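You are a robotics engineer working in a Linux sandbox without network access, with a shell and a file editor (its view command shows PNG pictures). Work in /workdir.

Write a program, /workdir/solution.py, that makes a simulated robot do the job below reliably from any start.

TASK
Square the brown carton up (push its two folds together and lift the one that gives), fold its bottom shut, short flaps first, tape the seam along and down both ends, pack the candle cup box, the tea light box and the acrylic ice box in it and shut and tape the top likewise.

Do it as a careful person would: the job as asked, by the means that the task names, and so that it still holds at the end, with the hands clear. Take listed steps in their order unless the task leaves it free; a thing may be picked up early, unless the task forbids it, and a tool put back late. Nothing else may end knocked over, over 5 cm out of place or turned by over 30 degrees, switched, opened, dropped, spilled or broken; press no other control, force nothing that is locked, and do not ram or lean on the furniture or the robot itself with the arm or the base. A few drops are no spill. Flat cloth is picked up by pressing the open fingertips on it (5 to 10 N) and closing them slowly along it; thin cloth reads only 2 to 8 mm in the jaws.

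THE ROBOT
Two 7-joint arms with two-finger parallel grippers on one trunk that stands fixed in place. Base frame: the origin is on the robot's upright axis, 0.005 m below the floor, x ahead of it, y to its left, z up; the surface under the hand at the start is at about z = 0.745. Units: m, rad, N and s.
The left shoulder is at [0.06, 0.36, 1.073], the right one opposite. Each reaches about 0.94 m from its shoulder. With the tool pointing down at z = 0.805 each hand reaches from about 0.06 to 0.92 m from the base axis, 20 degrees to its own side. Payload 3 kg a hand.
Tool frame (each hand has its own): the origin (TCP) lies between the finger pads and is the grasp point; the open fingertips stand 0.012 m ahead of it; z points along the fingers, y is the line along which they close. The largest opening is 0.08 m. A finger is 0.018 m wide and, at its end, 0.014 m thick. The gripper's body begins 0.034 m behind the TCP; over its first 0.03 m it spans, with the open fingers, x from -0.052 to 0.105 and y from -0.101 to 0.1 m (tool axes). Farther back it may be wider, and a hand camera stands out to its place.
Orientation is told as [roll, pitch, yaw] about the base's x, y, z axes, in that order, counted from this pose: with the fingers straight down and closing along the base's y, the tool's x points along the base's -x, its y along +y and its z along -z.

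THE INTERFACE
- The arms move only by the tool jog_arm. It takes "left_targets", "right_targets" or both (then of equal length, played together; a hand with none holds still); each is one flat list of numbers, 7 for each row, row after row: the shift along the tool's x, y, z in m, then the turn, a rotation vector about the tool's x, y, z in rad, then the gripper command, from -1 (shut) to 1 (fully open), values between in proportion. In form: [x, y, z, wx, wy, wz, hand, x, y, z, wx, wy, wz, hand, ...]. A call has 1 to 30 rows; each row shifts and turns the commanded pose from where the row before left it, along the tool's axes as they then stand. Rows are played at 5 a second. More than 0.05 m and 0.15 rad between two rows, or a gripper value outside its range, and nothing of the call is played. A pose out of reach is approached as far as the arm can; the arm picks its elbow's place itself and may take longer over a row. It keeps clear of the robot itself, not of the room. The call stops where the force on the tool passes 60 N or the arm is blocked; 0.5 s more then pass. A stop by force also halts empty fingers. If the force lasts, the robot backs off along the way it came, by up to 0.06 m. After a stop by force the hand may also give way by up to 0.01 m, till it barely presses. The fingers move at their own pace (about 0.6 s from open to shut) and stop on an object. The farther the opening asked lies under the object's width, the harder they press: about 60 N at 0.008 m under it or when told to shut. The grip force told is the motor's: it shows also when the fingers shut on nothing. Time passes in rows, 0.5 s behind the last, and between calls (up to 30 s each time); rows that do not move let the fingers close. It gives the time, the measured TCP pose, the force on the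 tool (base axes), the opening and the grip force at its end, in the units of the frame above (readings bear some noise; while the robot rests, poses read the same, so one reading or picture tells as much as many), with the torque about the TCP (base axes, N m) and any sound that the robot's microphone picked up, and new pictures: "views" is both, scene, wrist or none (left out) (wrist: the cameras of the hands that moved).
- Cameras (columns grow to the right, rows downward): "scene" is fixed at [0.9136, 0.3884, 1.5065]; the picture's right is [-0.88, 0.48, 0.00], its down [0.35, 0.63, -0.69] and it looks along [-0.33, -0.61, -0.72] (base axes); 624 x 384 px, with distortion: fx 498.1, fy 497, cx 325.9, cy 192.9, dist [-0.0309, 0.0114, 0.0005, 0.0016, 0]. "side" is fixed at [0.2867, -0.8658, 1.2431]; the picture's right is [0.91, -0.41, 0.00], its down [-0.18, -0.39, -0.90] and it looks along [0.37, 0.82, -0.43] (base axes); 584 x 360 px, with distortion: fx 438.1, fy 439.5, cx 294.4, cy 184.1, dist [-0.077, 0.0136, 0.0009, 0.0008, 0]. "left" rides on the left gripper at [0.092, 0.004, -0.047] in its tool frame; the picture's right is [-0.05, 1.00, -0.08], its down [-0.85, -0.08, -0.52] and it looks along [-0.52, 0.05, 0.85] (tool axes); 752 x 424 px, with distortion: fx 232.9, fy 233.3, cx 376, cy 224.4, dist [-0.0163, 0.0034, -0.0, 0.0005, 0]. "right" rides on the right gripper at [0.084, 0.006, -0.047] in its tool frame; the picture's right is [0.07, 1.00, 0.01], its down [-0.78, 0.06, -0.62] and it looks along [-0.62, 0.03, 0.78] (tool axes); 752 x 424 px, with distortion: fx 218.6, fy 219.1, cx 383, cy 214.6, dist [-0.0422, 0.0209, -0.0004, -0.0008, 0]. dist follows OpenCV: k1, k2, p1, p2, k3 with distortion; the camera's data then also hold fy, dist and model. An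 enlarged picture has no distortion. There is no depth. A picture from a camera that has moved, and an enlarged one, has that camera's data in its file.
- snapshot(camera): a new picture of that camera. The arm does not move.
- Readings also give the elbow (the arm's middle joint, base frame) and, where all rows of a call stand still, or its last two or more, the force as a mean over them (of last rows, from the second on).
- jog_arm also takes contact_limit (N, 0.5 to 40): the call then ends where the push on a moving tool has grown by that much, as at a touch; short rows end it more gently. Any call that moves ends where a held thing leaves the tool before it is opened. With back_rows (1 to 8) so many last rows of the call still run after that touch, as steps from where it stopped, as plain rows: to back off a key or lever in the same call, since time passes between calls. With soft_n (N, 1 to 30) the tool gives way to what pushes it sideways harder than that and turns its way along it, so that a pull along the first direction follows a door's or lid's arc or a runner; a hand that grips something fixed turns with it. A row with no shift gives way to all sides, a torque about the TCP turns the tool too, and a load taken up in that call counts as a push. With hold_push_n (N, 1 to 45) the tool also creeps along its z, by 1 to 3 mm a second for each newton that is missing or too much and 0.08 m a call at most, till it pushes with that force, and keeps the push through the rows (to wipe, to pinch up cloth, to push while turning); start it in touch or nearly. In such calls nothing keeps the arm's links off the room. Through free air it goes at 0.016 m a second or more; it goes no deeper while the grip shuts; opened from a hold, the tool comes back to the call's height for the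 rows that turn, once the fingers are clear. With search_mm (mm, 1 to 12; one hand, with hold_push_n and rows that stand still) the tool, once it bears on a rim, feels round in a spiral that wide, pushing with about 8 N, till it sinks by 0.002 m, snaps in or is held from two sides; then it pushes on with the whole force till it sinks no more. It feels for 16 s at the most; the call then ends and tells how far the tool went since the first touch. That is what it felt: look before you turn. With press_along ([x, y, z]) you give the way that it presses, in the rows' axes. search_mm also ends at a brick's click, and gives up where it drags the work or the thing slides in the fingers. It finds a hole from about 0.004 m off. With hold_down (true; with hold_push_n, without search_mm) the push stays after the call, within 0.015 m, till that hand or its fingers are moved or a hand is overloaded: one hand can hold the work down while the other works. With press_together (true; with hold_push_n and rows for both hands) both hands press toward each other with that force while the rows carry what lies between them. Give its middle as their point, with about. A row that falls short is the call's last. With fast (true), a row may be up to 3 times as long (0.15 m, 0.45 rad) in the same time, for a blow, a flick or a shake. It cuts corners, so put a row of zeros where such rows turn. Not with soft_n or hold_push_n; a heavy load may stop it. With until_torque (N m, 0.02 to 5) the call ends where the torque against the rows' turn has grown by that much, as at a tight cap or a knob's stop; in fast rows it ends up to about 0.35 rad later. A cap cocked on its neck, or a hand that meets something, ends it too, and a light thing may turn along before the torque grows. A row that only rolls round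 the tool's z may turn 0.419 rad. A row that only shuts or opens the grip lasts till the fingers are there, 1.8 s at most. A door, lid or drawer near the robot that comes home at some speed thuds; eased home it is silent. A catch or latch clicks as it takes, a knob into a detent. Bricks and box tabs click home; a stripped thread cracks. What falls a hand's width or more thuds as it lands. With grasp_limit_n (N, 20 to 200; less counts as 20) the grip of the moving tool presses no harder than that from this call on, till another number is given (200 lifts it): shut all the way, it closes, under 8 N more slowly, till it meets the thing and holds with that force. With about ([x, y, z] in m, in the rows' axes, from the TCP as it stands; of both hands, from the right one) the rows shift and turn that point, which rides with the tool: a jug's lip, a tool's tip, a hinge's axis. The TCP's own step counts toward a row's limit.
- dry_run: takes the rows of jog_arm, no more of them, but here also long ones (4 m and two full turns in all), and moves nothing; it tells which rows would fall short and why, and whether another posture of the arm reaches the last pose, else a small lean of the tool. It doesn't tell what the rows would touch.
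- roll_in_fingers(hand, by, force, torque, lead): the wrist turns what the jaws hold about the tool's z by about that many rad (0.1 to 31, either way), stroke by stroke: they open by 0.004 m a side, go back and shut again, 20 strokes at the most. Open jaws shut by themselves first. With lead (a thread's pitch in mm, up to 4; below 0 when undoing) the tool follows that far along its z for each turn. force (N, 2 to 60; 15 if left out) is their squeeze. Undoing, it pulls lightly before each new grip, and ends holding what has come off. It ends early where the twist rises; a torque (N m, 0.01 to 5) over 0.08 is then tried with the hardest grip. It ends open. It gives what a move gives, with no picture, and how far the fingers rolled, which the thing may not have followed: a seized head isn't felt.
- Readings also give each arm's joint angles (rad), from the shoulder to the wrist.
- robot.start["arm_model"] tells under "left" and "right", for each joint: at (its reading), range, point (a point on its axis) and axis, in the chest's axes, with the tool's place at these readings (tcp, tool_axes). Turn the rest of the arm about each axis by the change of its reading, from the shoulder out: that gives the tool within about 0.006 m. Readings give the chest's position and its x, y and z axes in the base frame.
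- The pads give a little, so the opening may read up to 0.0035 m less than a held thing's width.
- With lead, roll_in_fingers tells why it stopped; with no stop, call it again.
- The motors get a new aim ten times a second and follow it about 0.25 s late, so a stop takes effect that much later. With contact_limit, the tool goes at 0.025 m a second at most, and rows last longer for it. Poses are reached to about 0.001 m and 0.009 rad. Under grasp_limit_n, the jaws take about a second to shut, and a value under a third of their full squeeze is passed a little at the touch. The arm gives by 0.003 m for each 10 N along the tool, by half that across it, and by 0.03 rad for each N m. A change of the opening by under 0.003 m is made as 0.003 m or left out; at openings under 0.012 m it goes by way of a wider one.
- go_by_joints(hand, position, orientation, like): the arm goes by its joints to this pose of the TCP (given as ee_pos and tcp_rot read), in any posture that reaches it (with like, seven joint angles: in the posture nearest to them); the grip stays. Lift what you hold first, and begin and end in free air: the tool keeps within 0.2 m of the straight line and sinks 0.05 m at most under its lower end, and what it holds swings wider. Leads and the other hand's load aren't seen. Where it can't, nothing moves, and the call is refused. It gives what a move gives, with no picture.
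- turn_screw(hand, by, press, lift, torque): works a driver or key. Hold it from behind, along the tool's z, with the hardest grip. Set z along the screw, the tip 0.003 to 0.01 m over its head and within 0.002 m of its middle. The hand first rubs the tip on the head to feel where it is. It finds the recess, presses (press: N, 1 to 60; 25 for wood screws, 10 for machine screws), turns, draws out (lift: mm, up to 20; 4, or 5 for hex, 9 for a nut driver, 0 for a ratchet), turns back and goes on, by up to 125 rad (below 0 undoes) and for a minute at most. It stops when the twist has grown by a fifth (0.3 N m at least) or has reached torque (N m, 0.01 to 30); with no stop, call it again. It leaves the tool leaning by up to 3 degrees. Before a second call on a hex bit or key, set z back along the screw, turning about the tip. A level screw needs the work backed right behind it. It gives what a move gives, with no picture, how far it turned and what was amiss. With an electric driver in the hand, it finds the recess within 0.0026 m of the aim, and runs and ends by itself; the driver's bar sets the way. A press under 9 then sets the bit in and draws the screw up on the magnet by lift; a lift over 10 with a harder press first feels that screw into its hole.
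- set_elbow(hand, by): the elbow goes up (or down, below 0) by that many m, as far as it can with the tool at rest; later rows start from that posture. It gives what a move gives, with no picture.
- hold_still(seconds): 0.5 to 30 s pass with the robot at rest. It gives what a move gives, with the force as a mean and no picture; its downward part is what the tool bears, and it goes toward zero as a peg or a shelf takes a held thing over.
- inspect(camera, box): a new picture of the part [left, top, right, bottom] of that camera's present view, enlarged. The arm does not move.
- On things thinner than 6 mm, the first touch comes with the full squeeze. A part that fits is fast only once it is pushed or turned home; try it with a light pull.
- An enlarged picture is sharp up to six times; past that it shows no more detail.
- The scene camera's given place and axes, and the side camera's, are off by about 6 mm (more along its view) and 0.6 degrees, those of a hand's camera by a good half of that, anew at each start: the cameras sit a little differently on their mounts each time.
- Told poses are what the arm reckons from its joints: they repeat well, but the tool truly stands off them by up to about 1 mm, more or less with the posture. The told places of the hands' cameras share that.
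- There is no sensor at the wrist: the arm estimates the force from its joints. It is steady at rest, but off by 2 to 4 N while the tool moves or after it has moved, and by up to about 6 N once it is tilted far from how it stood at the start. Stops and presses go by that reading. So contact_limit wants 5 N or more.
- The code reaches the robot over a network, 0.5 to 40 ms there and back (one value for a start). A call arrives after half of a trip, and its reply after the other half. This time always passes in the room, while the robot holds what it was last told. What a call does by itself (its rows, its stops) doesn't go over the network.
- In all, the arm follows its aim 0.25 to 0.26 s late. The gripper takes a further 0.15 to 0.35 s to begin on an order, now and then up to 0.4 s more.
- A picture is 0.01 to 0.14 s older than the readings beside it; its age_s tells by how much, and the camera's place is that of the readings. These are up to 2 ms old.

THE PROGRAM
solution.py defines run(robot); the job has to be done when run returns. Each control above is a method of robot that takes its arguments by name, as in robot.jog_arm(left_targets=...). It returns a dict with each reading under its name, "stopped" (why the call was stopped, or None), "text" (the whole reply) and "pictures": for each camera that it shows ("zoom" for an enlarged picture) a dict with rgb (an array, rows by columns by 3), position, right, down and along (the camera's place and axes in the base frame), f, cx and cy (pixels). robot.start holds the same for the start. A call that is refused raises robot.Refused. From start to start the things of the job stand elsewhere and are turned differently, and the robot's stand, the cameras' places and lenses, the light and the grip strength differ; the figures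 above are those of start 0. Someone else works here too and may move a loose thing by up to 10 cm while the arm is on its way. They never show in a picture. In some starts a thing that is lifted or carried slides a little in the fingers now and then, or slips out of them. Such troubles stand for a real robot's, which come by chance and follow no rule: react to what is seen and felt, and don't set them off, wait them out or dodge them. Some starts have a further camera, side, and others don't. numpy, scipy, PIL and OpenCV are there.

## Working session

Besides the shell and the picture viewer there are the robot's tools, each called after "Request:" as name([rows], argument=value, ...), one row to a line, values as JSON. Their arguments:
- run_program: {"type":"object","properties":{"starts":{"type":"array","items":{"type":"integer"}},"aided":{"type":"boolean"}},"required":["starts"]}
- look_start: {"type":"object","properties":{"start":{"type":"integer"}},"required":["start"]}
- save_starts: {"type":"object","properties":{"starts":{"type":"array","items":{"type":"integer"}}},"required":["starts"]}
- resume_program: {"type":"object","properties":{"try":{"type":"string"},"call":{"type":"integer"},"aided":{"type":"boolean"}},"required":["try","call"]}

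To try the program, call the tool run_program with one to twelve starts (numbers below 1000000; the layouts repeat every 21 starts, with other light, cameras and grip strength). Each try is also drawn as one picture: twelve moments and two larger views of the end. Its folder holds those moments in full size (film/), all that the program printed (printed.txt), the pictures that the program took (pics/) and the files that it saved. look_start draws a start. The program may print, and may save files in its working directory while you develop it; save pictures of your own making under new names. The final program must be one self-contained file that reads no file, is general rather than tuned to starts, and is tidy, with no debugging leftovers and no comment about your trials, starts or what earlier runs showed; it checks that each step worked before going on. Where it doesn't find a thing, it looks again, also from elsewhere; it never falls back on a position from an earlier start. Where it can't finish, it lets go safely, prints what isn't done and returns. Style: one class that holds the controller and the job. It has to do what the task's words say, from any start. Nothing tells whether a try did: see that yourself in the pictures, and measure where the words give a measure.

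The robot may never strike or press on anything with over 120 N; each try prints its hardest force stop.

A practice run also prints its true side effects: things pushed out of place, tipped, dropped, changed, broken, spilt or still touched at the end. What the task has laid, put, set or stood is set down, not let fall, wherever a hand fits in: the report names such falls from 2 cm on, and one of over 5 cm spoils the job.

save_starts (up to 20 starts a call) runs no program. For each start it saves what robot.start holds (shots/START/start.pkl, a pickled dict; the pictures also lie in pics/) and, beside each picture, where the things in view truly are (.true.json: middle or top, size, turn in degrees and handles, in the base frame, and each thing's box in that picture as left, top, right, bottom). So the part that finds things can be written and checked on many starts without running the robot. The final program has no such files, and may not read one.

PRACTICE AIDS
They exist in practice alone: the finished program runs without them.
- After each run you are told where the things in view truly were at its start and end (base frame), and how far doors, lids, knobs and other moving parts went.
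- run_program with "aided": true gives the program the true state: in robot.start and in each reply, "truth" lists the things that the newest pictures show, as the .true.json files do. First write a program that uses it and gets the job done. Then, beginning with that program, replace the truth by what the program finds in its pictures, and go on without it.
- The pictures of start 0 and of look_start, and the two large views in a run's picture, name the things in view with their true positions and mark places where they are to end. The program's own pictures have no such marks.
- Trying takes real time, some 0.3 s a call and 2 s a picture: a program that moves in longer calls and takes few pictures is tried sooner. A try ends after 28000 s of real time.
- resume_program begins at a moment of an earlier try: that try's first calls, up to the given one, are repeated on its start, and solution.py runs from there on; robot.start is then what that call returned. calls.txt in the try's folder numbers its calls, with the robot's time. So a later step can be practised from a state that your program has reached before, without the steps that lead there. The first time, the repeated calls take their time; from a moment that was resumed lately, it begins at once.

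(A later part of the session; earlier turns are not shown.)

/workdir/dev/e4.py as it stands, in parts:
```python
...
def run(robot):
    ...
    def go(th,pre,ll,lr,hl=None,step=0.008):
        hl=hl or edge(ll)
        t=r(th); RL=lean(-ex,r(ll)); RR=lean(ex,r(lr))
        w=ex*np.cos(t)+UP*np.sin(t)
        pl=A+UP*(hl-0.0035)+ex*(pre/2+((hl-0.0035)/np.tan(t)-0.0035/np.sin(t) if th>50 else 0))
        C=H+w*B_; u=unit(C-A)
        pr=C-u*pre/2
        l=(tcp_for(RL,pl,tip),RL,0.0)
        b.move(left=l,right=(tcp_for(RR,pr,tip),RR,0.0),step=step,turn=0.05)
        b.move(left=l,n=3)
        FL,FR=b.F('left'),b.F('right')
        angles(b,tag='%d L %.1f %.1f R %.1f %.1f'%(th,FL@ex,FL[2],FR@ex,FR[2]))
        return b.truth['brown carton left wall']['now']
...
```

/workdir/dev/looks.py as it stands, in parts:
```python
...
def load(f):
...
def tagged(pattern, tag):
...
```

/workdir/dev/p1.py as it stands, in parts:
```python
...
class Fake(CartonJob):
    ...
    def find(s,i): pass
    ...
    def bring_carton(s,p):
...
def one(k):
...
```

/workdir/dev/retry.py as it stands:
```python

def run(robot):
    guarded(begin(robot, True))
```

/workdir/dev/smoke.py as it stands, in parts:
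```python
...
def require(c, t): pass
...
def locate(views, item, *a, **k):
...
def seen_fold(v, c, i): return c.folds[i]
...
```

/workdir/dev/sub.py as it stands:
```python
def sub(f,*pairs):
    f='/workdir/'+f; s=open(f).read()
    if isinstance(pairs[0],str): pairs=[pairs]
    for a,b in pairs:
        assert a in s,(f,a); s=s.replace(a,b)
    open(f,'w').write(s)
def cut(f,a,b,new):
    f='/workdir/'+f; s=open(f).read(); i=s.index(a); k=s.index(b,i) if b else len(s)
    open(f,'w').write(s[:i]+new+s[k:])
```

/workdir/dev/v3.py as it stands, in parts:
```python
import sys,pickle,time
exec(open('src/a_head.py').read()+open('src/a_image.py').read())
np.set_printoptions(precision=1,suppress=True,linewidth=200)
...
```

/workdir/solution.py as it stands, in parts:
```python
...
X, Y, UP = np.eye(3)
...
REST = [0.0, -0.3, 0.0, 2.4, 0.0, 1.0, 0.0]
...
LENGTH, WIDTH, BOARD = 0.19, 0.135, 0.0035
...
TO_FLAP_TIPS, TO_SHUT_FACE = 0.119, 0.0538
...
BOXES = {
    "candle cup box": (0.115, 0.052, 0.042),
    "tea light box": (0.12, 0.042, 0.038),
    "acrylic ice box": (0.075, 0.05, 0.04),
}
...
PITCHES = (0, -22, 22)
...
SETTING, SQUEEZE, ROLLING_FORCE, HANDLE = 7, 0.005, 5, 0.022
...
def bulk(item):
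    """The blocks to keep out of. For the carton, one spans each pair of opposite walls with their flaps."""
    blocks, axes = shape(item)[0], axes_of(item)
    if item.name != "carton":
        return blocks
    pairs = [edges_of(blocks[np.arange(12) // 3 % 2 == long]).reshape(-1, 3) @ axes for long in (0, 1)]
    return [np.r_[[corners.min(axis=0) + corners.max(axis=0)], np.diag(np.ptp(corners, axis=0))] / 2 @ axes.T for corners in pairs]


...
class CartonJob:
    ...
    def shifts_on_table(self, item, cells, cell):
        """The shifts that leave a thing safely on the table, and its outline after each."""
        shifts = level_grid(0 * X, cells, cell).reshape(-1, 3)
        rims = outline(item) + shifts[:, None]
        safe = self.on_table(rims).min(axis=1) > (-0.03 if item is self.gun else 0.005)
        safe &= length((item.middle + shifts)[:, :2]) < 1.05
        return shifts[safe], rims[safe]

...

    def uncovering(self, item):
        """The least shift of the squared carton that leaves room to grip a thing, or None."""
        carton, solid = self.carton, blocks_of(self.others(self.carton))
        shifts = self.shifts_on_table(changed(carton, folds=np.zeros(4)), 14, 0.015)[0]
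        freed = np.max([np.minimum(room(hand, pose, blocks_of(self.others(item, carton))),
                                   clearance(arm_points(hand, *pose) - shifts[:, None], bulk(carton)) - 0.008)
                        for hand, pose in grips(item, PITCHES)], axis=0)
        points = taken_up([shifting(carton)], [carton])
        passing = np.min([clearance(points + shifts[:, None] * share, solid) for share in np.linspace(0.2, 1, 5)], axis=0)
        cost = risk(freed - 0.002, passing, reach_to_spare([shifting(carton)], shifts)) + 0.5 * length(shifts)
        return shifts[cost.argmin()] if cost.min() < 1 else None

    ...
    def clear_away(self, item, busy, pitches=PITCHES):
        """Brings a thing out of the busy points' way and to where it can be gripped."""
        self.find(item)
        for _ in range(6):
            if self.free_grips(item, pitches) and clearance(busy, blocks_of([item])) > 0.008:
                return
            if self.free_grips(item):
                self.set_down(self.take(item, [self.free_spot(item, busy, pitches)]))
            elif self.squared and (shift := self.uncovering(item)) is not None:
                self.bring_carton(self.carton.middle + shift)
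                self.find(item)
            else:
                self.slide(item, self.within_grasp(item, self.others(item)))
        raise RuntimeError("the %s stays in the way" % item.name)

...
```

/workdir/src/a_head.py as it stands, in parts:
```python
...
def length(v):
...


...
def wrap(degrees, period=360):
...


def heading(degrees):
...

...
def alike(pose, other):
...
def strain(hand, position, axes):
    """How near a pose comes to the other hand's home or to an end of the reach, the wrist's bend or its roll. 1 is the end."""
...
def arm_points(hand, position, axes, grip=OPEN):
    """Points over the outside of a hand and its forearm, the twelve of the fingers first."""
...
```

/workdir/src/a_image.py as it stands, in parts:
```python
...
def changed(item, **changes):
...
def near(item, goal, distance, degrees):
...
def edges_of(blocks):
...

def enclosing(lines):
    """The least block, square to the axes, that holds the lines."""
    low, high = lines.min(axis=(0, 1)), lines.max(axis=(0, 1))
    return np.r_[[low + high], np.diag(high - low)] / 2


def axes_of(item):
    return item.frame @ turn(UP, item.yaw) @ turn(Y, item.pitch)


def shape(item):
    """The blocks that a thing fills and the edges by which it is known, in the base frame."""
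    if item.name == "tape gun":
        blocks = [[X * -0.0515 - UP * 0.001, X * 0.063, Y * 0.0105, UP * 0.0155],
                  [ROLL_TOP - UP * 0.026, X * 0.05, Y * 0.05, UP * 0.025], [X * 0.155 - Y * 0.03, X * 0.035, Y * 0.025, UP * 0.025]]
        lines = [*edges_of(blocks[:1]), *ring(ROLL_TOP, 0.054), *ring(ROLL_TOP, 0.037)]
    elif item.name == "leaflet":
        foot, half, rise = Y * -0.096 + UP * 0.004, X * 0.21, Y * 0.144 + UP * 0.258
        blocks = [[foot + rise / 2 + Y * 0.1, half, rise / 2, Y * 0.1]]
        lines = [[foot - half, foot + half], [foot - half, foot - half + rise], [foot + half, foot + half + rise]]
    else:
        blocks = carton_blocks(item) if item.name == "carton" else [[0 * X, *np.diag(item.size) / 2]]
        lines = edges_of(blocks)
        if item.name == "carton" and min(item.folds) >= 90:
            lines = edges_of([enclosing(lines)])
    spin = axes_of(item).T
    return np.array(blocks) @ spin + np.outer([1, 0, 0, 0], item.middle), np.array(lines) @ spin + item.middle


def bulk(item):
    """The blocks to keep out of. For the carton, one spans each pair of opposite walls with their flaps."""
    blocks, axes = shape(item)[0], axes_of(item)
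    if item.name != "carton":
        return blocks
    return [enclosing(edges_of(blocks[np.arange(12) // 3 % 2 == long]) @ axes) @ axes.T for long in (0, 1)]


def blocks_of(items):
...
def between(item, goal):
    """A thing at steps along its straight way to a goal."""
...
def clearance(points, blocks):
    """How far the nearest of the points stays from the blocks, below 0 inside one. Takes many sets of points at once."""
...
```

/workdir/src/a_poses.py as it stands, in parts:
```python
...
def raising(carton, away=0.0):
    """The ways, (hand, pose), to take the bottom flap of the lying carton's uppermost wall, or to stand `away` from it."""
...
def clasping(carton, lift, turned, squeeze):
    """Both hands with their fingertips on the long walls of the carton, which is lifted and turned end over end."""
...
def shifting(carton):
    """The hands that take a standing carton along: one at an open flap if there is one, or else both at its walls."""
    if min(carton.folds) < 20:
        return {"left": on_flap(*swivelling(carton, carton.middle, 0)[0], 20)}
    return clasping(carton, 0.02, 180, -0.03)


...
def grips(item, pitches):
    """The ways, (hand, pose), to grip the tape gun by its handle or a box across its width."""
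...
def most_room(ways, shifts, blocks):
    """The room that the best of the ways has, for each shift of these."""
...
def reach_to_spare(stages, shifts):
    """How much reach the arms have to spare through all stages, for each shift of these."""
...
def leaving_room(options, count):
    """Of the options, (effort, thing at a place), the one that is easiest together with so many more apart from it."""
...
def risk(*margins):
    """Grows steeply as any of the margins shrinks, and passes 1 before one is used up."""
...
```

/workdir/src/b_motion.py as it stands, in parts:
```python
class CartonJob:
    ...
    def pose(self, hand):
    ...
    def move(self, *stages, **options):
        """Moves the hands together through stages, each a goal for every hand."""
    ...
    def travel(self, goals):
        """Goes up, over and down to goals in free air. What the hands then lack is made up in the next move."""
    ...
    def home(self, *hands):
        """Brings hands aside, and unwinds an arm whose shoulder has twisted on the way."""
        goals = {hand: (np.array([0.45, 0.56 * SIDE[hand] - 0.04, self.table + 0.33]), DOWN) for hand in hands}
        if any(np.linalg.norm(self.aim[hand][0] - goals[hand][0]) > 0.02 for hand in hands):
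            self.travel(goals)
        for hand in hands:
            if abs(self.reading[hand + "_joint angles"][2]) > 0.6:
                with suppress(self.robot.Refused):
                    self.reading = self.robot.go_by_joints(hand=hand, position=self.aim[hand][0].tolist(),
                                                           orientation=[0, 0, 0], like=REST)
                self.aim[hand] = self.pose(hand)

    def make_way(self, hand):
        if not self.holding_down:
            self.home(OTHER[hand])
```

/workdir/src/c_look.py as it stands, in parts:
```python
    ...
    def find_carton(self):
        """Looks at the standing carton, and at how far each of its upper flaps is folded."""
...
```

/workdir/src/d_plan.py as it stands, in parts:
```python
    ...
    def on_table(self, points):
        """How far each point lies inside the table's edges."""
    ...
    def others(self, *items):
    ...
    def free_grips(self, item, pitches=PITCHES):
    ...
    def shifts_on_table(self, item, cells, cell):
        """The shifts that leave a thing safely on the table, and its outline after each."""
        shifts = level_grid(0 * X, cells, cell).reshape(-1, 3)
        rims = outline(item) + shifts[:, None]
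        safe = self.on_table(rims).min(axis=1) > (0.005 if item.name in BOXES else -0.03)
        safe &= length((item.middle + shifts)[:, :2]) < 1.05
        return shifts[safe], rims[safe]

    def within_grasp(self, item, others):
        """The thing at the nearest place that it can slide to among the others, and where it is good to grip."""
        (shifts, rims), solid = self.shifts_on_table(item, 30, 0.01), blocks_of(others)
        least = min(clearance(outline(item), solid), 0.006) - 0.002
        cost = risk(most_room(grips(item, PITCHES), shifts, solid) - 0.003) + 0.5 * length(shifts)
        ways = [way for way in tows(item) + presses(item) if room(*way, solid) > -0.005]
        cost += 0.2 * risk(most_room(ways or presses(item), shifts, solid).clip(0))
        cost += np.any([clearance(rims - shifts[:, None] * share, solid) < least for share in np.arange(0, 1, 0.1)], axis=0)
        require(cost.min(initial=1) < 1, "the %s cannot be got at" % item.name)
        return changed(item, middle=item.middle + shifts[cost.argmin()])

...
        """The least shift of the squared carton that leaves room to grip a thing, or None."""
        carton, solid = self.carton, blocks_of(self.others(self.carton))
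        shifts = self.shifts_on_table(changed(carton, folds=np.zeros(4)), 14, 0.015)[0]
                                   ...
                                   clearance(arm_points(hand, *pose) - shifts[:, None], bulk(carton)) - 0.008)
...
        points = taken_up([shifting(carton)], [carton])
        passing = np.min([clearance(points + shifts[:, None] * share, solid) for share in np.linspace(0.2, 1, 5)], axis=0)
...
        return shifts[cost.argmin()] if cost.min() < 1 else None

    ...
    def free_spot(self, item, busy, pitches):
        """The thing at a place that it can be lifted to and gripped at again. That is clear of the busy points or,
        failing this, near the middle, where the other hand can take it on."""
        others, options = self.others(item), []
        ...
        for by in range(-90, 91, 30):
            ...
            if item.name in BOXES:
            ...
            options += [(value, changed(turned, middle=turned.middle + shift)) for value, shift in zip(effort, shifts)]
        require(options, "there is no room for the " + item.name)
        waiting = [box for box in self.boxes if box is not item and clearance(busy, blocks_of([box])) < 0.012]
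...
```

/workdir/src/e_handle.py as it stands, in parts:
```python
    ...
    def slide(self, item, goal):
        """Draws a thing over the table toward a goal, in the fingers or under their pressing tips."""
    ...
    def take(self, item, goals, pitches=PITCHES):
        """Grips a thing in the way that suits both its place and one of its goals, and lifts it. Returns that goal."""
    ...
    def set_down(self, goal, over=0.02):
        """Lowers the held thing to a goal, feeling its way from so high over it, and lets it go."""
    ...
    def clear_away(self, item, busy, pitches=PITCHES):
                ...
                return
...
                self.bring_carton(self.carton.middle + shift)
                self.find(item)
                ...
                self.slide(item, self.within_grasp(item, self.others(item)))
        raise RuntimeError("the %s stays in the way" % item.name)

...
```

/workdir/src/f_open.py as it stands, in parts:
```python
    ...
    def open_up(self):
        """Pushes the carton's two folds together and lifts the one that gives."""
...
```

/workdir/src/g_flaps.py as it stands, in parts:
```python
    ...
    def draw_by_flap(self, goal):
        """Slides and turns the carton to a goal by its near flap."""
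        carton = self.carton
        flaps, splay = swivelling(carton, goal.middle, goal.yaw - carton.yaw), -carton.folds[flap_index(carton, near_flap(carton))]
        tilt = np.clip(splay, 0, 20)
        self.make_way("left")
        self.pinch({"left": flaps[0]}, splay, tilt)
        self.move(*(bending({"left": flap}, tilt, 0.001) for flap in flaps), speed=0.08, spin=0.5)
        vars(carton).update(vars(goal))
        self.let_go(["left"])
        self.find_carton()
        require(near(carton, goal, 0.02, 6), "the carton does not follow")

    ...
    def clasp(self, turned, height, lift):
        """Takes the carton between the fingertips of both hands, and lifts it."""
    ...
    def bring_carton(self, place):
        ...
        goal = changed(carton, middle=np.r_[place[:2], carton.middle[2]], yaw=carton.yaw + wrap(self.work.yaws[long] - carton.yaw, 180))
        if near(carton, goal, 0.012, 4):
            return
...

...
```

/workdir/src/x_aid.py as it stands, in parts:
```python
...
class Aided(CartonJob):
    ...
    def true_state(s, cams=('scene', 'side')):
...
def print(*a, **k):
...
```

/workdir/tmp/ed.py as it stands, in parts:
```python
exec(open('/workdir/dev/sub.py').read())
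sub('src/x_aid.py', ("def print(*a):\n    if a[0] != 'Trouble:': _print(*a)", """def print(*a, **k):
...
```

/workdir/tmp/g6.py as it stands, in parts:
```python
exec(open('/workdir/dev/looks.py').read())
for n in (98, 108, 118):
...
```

View /workdir/tmp/a.png

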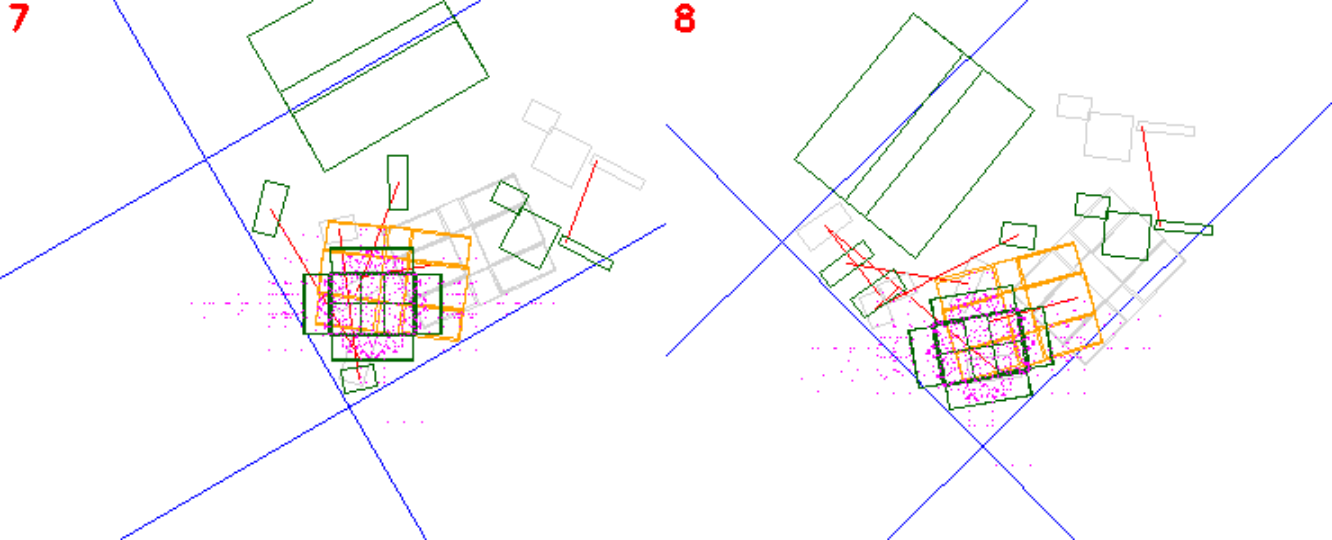

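```bash
cd /workdir && grep -c "5 \* pose\[1\]\[2, 2\]" src/e_handle.py; cat > tmp/e.py <<'EOF'
exec(open('/workdir/dev/sub.py').read())
sub('src/d_plan.py', ("> (-0.03 if item is self.gun else 0.005)", "> (0.005 if item.name in BOXES else -0.03)"),
  ("def uncovering(self, item):", "def uncovering(self, item, pitches):"),
  ("                        for hand, pose in grips(item, PITCHES)], axis=0)", "                        for hand, pose in grips(item, pitches)], axis=0)"),
  ("        cost = risk(freed - 0.002, passing, reach_to_spare([shifting(carton)], shifts)) + 0.5 * length(shifts)\n",
   "        cost = risk(freed - 0.002, passing, reach_to_spare([shifting(carton)], shifts),\n                    self.on_table(carton.middle + shifts) - 0.06) + 0.5 * length(shifts)\n"))
cut('src/e_handle.py', "            if self.free_grips(item):\n                self.set_down(self.take(item, [self.free_spot", "                self.bring_carton(self.carton.middle + shift)", '''            spot = self.free_grips(item) and self.free_spot(item, busy, pitches)
            if spot and not near(item, spot, 0.03, 20):
                self.set_down(self.take(item, [spot]))
            elif self.squared and (shift := self.uncovering(item, pitches if spot else PITCHES)) is not None:
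''')
EOF
python3 tmp/e.py && (OMP_NUM_THREADS=1 timeout 570 python3 dev/p1.py $(seq 0 41) > tmp/p1.txt 2>&1; sort -n tmp/p1.txt | sed 's/(drag [0-9]*cm)//; s/ [0-9]*s$//; s/\[[^]]*\] \[[^]]*\] //' | cut -c1-170)
```

```text
1
0  can tea acr car | | | |
1  can tea acr car | | | acr |
2  can tea acr car | tap(tow12 11cm) | acr | car acr | tap(tow12 11cm)
3  acr can can tea car(drag 5cm) | | | |
4  can tea acr car | tap(tow12 11cm) | tea | | tap(tow12 11cm)
5  can tea acr car | tap(boss14 13cm) | | | tap(boss14 13cm)
6  can tea acr car | tap(boss23 12cm) | | | tap(boss23 12cm)
7  can tea acr car | tap(drag22 19cm) | | car tea car | tap(tow0 6cm) tap(boss23 11cm)
8  can tea acr car | tap(drag34 22cm) | acr | can car | tap(boss23 14cm) tap(drag22 6cm)
9  can tea acr car | tap(drag22 18cm) | | | tap(boss23 16cm)
10  can tea acr car | tap(drag40 17cm) | | acr | tap(tow24 14cm)
11  can tea acr car | | | |
12  tea acr car | tap(boss23 14cm) | | car car | tap(boss23 14cm)
13  can tea acr car | | tap | | tap
14  can tea acr car | | | |
15  can tea car | tap(tow12 16cm) | can | tea car | tap(tow12 16cm)
16  can tea acr car | | | |
17  can tea acr car | | | |
18  can tea acr car | | | |
19  can tea car | | | car |
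20  can tea acr car | tap(tow12 15cm) | | | tap(tow12 15cm)
21  can | | | car |
22  can tea acr car | | | acr |
23  tea acr can(drag !-29 2cm) can car | tap(tow12 11cm) | | can acr | tap(tow12 11cm)
24  can tea car | | car acr car | |
25  can tea acr car | tap(tow12 11cm) | tea | | tap(tow12 11cm)
26  tea acr car | tap(boss14 13cm) | | car | tap(boss14 13cm)
27  can tea acr car | tap(boss23 12cm) | | | tap(boss23 12cm)
28  can tea acr car | tap(drag22 19cm) | | can acr | tap(tow0 6cm) tap(boss23 11cm)
29  can acr car | tap(drag34 22cm) | | can(drag !-7 0cm) can(drag !-7 0cm) can(drag !-7 0cm) can(drag !-7 0cm) can(drag !-7 0cm) can(drag !-7 0cm) !!the candle cup box st
30  can tea acr car | tap(drag22 17cm) | | | tap(boss23 15cm)
31  can tea acr car | tap(drag40 17cm) | | | tap(tow24 14cm)
32  can tea acr car | | | |
33  can acr car | tap(boss23 9cm) | | car | tap(boss23 9cm)
34  can tea acr car | | tap | | tap
35  can acr car | | | car |
36  can tea car | tap(tow12 16cm) | can | car car tea car acr | tap(tow12 16cm)
37  can tea acr(drag !-26 2cm) car | | | car acr |
38  can tea acr car | | | |
39  can tea acr car | | | |
40  can tea car | | | car |
41  can tea car | tap(tow12 15cm) | | | tap(tow12 15cm)
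```

```bash
cd /workdir && cat > tmp/e.py <<'EOF'
exec(open('/workdir/dev/sub.py').read())
sub('src/d_plan.py', "self.on_table(carton.middle + shifts) - 0.06) + 0.5 * length(shifts)", "self.on_table(carton.middle + shifts) - 0.06) + 0.5 * length(shifts) + (length(shifts) < 0.021)")
sub('src/a_poses.py', "return clasping(carton, 0.02, 180, -0.03)", "return clasping(carton, 0.02, 2 * carton.lower_fold, -0.03)")
cut('src/g_flaps.py', "        if near(carton, goal, 0.012, 4):", "        vars(carton).update(vars(goal))\n        self.find_carton()\n\n    def restore", '''        if near(carton, goal, 0.02, 6):
            return
        if min(carton.folds) < 20:
            return self.draw_by_flap(goal)
        turned = 2 * carton.lower_fold
        self.clasp(turned, 0.02, 0.015)
        self.move(*(clasping(step, 0.035, turned, SQUEEZE) for step in between(carton, goal)),
                  *(clasping(goal, 0.021, turned, squeeze) for squeeze in (SQUEEZE, -0.03)), speed=0.05, spin=0.3)
        self.move(clasping(goal, 0.19, turned, -0.06))
''')
cut('src/b_motion.py', '''        if any(np.linalg.norm(self.aim[hand][0] - goals[hand][0]) > 0.02''', "    def make_way", '''        try:
            if not all(alike(self.aim[hand], goals[hand]) for hand in hands):
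                self.travel(goals)
        except RuntimeError as trouble:
            require(all(self.aim[hand][0][2] > self.table + 0.25 for hand in hands), trouble)
        for hand, goal in goals.items():
            if abs(self.reading[hand + "_joint angles"][2]) > 0.6 or not alike(self.aim[hand], goal):
                with suppress(self.robot.Refused):
                    self.reading = self.robot.go_by_joints(hand=hand, position=goal[0].tolist(), orientation=[0, 0, 0], like=REST)
                self.aim[hand] = self.pose(hand)

''')
sub('src/f_open.py', '''        carton = self.carton
        (hand, pose), (_, before) = min(''', '''        carton = self.carton
        if carton.angle < 15 or most_room(raising(carton, 0.02), 0, []) < -0.015:
            self.open_up()
        (hand, pose), (_, before) = min(''')
EOF
python3 tmp/e.py && dev/mk.sh dev/retry.py && OMP_NUM_THREADS=1 python3 dev/smoke.py 6 & cd /workdir; sleep 2; OMP_NUM_THREADS=1 python3 dev/p1.py 29 | cut -c1-300; wait; cat > tmp/g7.py <<'EOF'
exec(open('/workdir/dev/looks.py').read())
import time
for f, l in tagged('07[4-8]*', 'found: carton'):
    st = pickle.load(open(f, 'rb'))['state']
    if min(st['carton'].folds) < 90: continue
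    views, st, truth = load(f); c = changed(st.carton); t = time.time()
    s = locate(views, c, 0.22, c.yaw + np.arange(-90, 90, 3))
    print(f[14:-4], '%.2f' % s, np.round(1000 * (c.middle - st.carton.middle)[:2]), '%.1f %.1f' % (c.yaw - st.carton.yaw, c.angle), [int(seen_fold(views, c, i)) for i in range(4)], end=' | ')
EOF
OMP_NUM_THREADS=1 python3 tmp/g7.py | sed 's/\[90, 90, 90, 90\]//g; s/_start/s/g; s/look_//g; s/  */ /g'
```

```text
The carton is packed, shut and taped.
431 calls
29 [0.53 0.  ] [0, -80]  can(0.78 0.36 -41) acr(0.83 -0.06 48) car(drag 20cm)(0.59 -0.02 -74) | tap(drag34 22cm)(0.80 -0.40 85) | | can(drag !-7 0cm)(0.78 0.36 -41) can(drag !-7 0cm)(0.78 0.36 -41) can(drag !-7 0cm)(0.78 0.36 -41) can(drag !-7 0cm)(0.78 0.36 -41) can(drag !-7 0cm)(0.78 0.36 -41) can
074s1/290 0.55 [ 2. -1.] 0.8 86.8 | 074s1/545 0.54 [-2. 0.] 1.4 91.9 [90, 44, 90, 46] | 074s1/609 0.54 [1. 0.] 1.0 92.2 | 074s10/279 0.51 [2. 2.] 1.3 87.7 | 074s14/258 0.48 [-4. 2.] 1.3 86.0 | 074s14/513 0.41 [5. 2.] 0.7 86.9 | 074s18/260 0.48 [8. 4.] 1.1 94.4 | 074s18/262 0.46 [7. 3.] 0.2 92.3 | 074s18/463 0.50 [-9. -2.] 2.5 91.8 [90, 46, 90, 46] | 074s18/529 0.52 [0. 1.] 0.5 92.2 [90, 74, 90, 90] | 074s2/312 0.53 [2. 2.] 0.5 94.4 | 074s2/601 0.50 [-1. 1.] 1.2 92.4 | 074s2/603 0.54 [1. 1.] 0.1 91.9 [90, 74, 90, 90] | 074s5/364 0.50 [-2. -0.] 1.7 87.0 | 074s5/604 0.55 [-2. 1.] 1.2 91.9 [46, 72, 90, 90] | 074s7/252 0.42 [-31. 11.] 8.6 87.6 [90, 48, 90, 0] | 074s7/254 0.37 [-22. 9.] 8.4 84.6 | 074s9/274 0.26 [117. -23.] -73.0 94.2 | 074s9/276 0.28 [181. -54.] -78.2 90.9 | 075s10/274 0.53 [3. 2.] 1.3 87.6 | 075s10/507 0.48 [-1. 1.] -0.3 91.7 | 075s12/281 0.58 [85. 38.] 1.3 85.1 [90, 52, 90, 50] | 075s12/321 0.56 [-12. 1.] 1.8 94.7 [90, 52, 90, 52] | 075s17/249 0.52 [-3. 1.] -0.3 88.4 | 075s17/512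 0.47 [5. 2.] -0.1 91.8 | 075s3/264 0.37 [ -1. -223.] 61.0 88.2 | 075s3/266 0.45 [ 1. -222.] 59.9 87.0 [90, 52, 90, 90] | 076s12/284 0.56 [-4. 3.] -0.7 86.7 | 076s12/529 0.54 [ 0. -0.] -1.0 93.9 [90, 72, 90, 90] | 076s3/264 0.54 [-1. -1.] 1.8 87.0 | 076s3/512 0.50 [ 3. -0.] -0.7 92.8 [90, 72, 90, 90] | 076s8/298 0.48 [-0. -0.] 2.3 87.2 | 076s8/536 0.46 [1. 1.] -1.8 92.0 | 078s15/258 0.47 [0. 0.] 1.5 87.7 | 078s15/539 0.41 [12. 2.] 0.2 87.3 | 078s15/541 0.45 [6. 0.] -0.2 91.7 [90, 74, 90, 90] | 078s15/548 0.45 [6. 1.] -0.9 93.1 [90, 72, 90, 90] | 078s15/550 0.46 [ 6. -0.] 0.1 91.6 [90, 74, 90, 90] | 078s15/599 0.45 [-3. -1.] 0.2 92.9 | 078s15/601 0.46 [-2. -2.] 1.8 91.5 [90, 74, 90, 90] | 078s4/284 0.49 [-2. -0.] 1.0 87.1 | 078s4/521 0.47 [2. 1.] 0.4 92.1 | 078s9/271 0.56 [1. 1.] 1.0 87.8 | 078s9/273 0.55 [3. 1.] 1.0 88.6 | 078s9/280 0.56 [1. 1.] 0.9 87.5 | 
```

```bash
cd /workdir && cat > tmp/e.py <<'EOF'
exec(open('/workdir/dev/sub.py').read())
cut('src/a_image.py', "def enclosing(lines):", "def axes_of", "")
sub('src/a_image.py', ('''            lines = edges_of([enclosing(lines)])
''', '''            half = (TO_SHUT_FACE + (TO_SHUT_FACE if item.lower_fold else TO_FLAP_TIPS)) / 2
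            lines = edges_of([[UP * (TO_SHUT_FACE - half), X * (LENGTH / 2 + BOARD), heading(item.angle) * (WIDTH / 2 + BOARD), UP * half]])
'''), ('''    return [enclosing(edges_of(blocks[np.arange(12) // 3 % 2 == long]) @ axes) @ axes.T for long in (0, 1)]
''', '''    pairs = [edges_of(blocks[np.arange(12) // 3 % 2 == long]).reshape(-1, 3) @ axes for long in (0, 1)]
    return [np.r_[[corners.min(axis=0) + corners.max(axis=0)], np.diag(np.ptp(corners, axis=0))] / 2 @ axes.T for corners in pairs]
'''))
sub('src/h_tape.py', "> 66,", "> 62,")
EOF
python3 tmp/e.py; sed -i "s/tagged('07\[4-8\]\*'/tagged('07[68]*'/" tmp/g7.py; OMP_NUM_THREADS=1 python3 tmp/g7.py | sed 's/\[90, 90, 90, 90\]//g; s/_start/s/g; s/look_//g; s/  */ /g' & cat > tmp/g8.py <<'EOF'
import sys; sys.argv=['x','29']; __name__='x'
exec(open('/workdir/dev/p1.py').read())
u=Fake.uncovering
def un(s,item,p):
    print([(h,[round(1000*float(clearance(arm_points(h,*po),blocks_of([o])))) for o in s.others(item)],round(float(strain(h,*po[:2])),2)) for h,po in grips(item,PITCHES) if h=='left'],[o.name[:3] for o in s.others(item)]); raise RuntimeError('x')
Fake.uncovering=un; one(29)
EOF
OMP_NUM_THREADS=1 python3 tmp/g8.py | cut -c1-500; wait
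```

```text
[('left', [35, 457, 135, 35, 242], 0.89), ('left', [67, 469, 134, 20, 266], 0.82), ('left', [-40, 432, 138, 43, 203], 0.98), ('left', [-16, 466, 130, 35, 221], 1.03), ('left', [-43, 440, 135, 45, 212], 1.03), ('left', [15, 477, 141, 29, 221], 1.03)] ['lea', 'tap', 'car', 'tea', 'acr']
29 [0.53 0.  ] [0, -80]  can(0.78 0.36 -41) acr(0.83 -0.06 48) car(drag 20cm)(0.59 -0.02 -74) | tap(drag34 22cm)(0.80 -0.40 85) | | !!x 20s
076s12/284 0.52 [1. 3.] 0.5 88.0 | 076s12/529 0.54 [ 3. -0.] -0.7 92.2 | 076s3/264 0.51 [ 3. -1.] 3.1 87.7 | 076s3/512 0.49 [5. 0.] -0.1 91.8 [46, 72, 90, 90] | 076s8/298 0.47 [ 4. -1.] 4.1 86.8 | 076s8/536 0.46 [3. 2.] -1.5 93.3 | 078s15/258 0.45 [4. 0.] 2.6 87.5 | 078s15/539 0.46 [6. 1.] -0.8 93.3 | 078s15/541 0.47 [7. 2.] -0.7 90.4 [90, 74, 90, 74] | 078s15/548 0.47 [7. 1.] -0.7 93.0 [90, 72, 90, 90] | 078s15/550 0.47 [8. 2.] -0.4 90.1 [90, 90, 90, 74] | 078s15/599 0.46 [-2. -0.] 0.6 93.0 | 078s15/601 0.45 [0. 1.] 1.2 89.9 [90, 90, 90, 74] | 078s4/284 0.47 [2. 0.] 2.3 88.0 | 078s4/521 0.45 [4. 2.] -0.4 91.6 | 078s9/271 0.54 [2. 1.] 1.4 87.9 | 078s9/273 0.53 [ 1. -0.] 1.6 86.4 | 078s9/280 0.53 [2. 1.] 1.5 87.7 | 
```

```bash
cd /workdir && cat > tmp/e.py <<'EOF'
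exec(open('/workdir/dev/sub.py').read())
cut('src/a_image.py', "            half = (TO_SHUT_FACE + (", "    spin = axes_of(item).T", '''            lid = [UP * (TO_SHUT_FACE - BOARD / 2), X * (LENGTH / 2 - 0.003), Y * (WIDTH / 2), UP * BOARD / 2]
            lines = edges_of([lid, *blocks[::3], *blocks[2::3]])
''')
sub('src/e_handle.py', "            if spot and not near(item, spot, 0.03, 20):", "            if spot:")
cut('src/d_plan.py', '''        require(options, "there is no room for the " + item.name)''', None, '''        least, spot = min(options, key=first, default=(6, item))
        if least >= 6:
            return None if near(item, spot, 0.04, 360) else spot
        waiting = [box for box in self.boxes if box is not item and clearance(busy, blocks_of([box])) < 0.012]
        return leaving_room([option for option in options if option[0] < 6], len(waiting))

''')
sub('src/d_plan.py', '''"""The thing at a place that it can be lifted to and gripped at again. That is clear of the busy points or,
        failing this, near the middle, where the other hand can take it on."""''', '''"""The thing at a place that it can be lifted to and gripped at again, or None. That is clear of the busy points
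        or, failing this, nearer the middle, where the other hand can take it on."""''')
EOF
python3 tmp/e.py; cat > tmp/g7.py <<'EOF'
exec(open('/workdir/dev/looks.py').read())
for f, l in tagged('07[68]*', 'found: carton'):
    st = pickle.load(open(f, 'rb'))['state']
    if min(st['carton'].folds) < 90: continue
    views, st, truth = load(f); c = changed(st.carton, middle=st.carton.middle + [0.04, 0.05, 0])
    s = locate(views, c, 0.22, c.yaw + np.arange(-90, 90, 3)); t = Aided.true_state(SimpleNamespace(robot=SimpleNamespace(last=truth)), ()) or st.carton
    print('%.2f' % s, np.round(1000 * (c.middle - t.middle)[:2]), '%.1f %.1f' % (wrap(c.yaw - t.yaw, 180), c.angle), end=' | ')
EOF
OMP_NUM_THREADS=1 python3 tmp/g7.py | sed 's/  */ /g' & OMP_NUM_THREADS=1 python3 dev/p1.py 29 8 | cut -c1-330; wait
```

```text
0.50 [1. 2.] 0.1 89.1 | 0.56 [0. 2.] 1.0 92.0 | 0.46 [1. 0.] -0.1 89.0 | 0.51 [0. 0.] 0.6 91.8 | 0.47 [-0. 0.] -0.0 88.1 | 0.47 [-1. -0.] 0.7 91.7 | 0.43 [1. 1.] 0.2 88.4 | 0.43 [-0. 1.] 1.1 91.7 | 0.47 [1. 0.] 0.5 91.5 | 0.44 [-0. 0.] 1.0 91.5 | 0.47 [1. 0.] 0.5 91.5 | 0.44 [-0. 0.] 0.8 91.5 | 0.46 [-1. -0.] -0.9 91.1 | 0.46 [-0. 1.] -0.4 89.3 | 0.47 [-1. -0.] 0.7 91.4 | 0.49 [ 1. -0.] -0.1 88.8 | 0.50 [ 1. -0.] -0.1 88.8 | 0.49 [ 1. -0.] -0.2 88.9 | 29 [0.53 0.  ] [0, -80]  can(0.78 0.36 -41) acr(0.83 -0.06 48) car(drag 20cm)(0.59 -0.02 -74) | tap(drag34 22cm)(0.80 -0.40 85) | | car(0.54 -0.01 -80) car(0.56 -0.03 -80) car(0.54 -0.01 -80) car(0.56 -0.03 -80) car(0.54 -0.01 -80) car(0.56 -0.03 -80) !!the candle cup box stays in the way 37s
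8 [0.53 0.  ] [0, -80]  can(0.80 0.35 125) tea(0.71 0.30 127) acr(0.61 0.23 202) car(drag 20cm)(0.59 -0.02 -74) | tap(drag34 22cm)(0.80 -0.40 85) | acr(0.78 -0.08 262) | can(0.65 0.23 125) car(0.51 -0.01 -80) | tap(boss23 14cm)(0.93 -0.37 85) tap(drag22 6cm)(0.99 -0.36 85) 40s
```

```bash
cd /workdir && cat > tmp/e.py <<'EOF'
exec(open('/workdir/dev/sub.py').read())
cut('src/e_handle.py', "            spot = self.free_grips(item) and", '''        raise RuntimeError("the %s stays in the way"''', '''            needed = pitches if self.free_grips(item) else PITCHES
            if self.free_grips(item) and (spot := self.free_spot(item, busy, pitches)):
                self.set_down(self.take(item, [spot]))
            elif self.squared and (shift := self.uncovering(item, needed)) is not None:
                self.bring_carton(self.carton.middle + shift)
                self.find(item)
            else:
                self.slide(item, self.within_grasp(item, self.others(item), needed))
''')
sub('src/d_plan.py', ("def within_grasp(self, item, others):", "def within_grasp(self, item, others, pitches=PITCHES):"),
    ("cost = risk(most_room(grips(item, PITCHES), shifts, solid) - 0.003)", "cost = risk(most_room(grips(item, pitches), shifts, solid) - 0.003)"))
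EOF
python3 tmp/e.py; dev/mk.sh dev/retry.py; OMP_NUM_THREADS=1 python3 dev/smoke.py 8 & OMP_NUM_THREADS=1 python3 dev/p1.py 29 | cut -c1-330; wait
```

```text
29 [0.53 0.  ] [0, -80]  can(0.78 0.36 -41) acr(0.83 -0.06 48) car(drag 20cm)(0.59 -0.02 -74) | tap(drag34 22cm)(0.80 -0.40 85) | | !!the candle cup box cannot be got at 21s
The carton is packed, shut and taped.
492 calls
```

```bash
cd /workdir && ls shots | sort -n | tr '\n' ' '; python3 - <<'EOF'
import glob, json
def things(n):
    out = {}
    for f in glob.glob('/workdir/shots/%d/**/*.true.json' % n, recursive=True):
        d = json.load(open(f)); d = d.get('things', d) if isinstance(d, dict) else d
        for t in d:
            if 'box' in t['name'] or 'gun' in t['name']: out[t['name'][:3]] = (t['centre'][:2], t.get('yaw'))
    return sorted(out.items())
for n in sorted(int(d.split('/')[-1]) for d in glob.glob('/workdir/shots/*'))[21:25]: print(n, things(n)); print(n % 21, things(n % 21))
EOF
```

```text
0 1 2 3 4 5 6 7 8 9 10 11 12 13 14 15 16 17 18 19 20 
```

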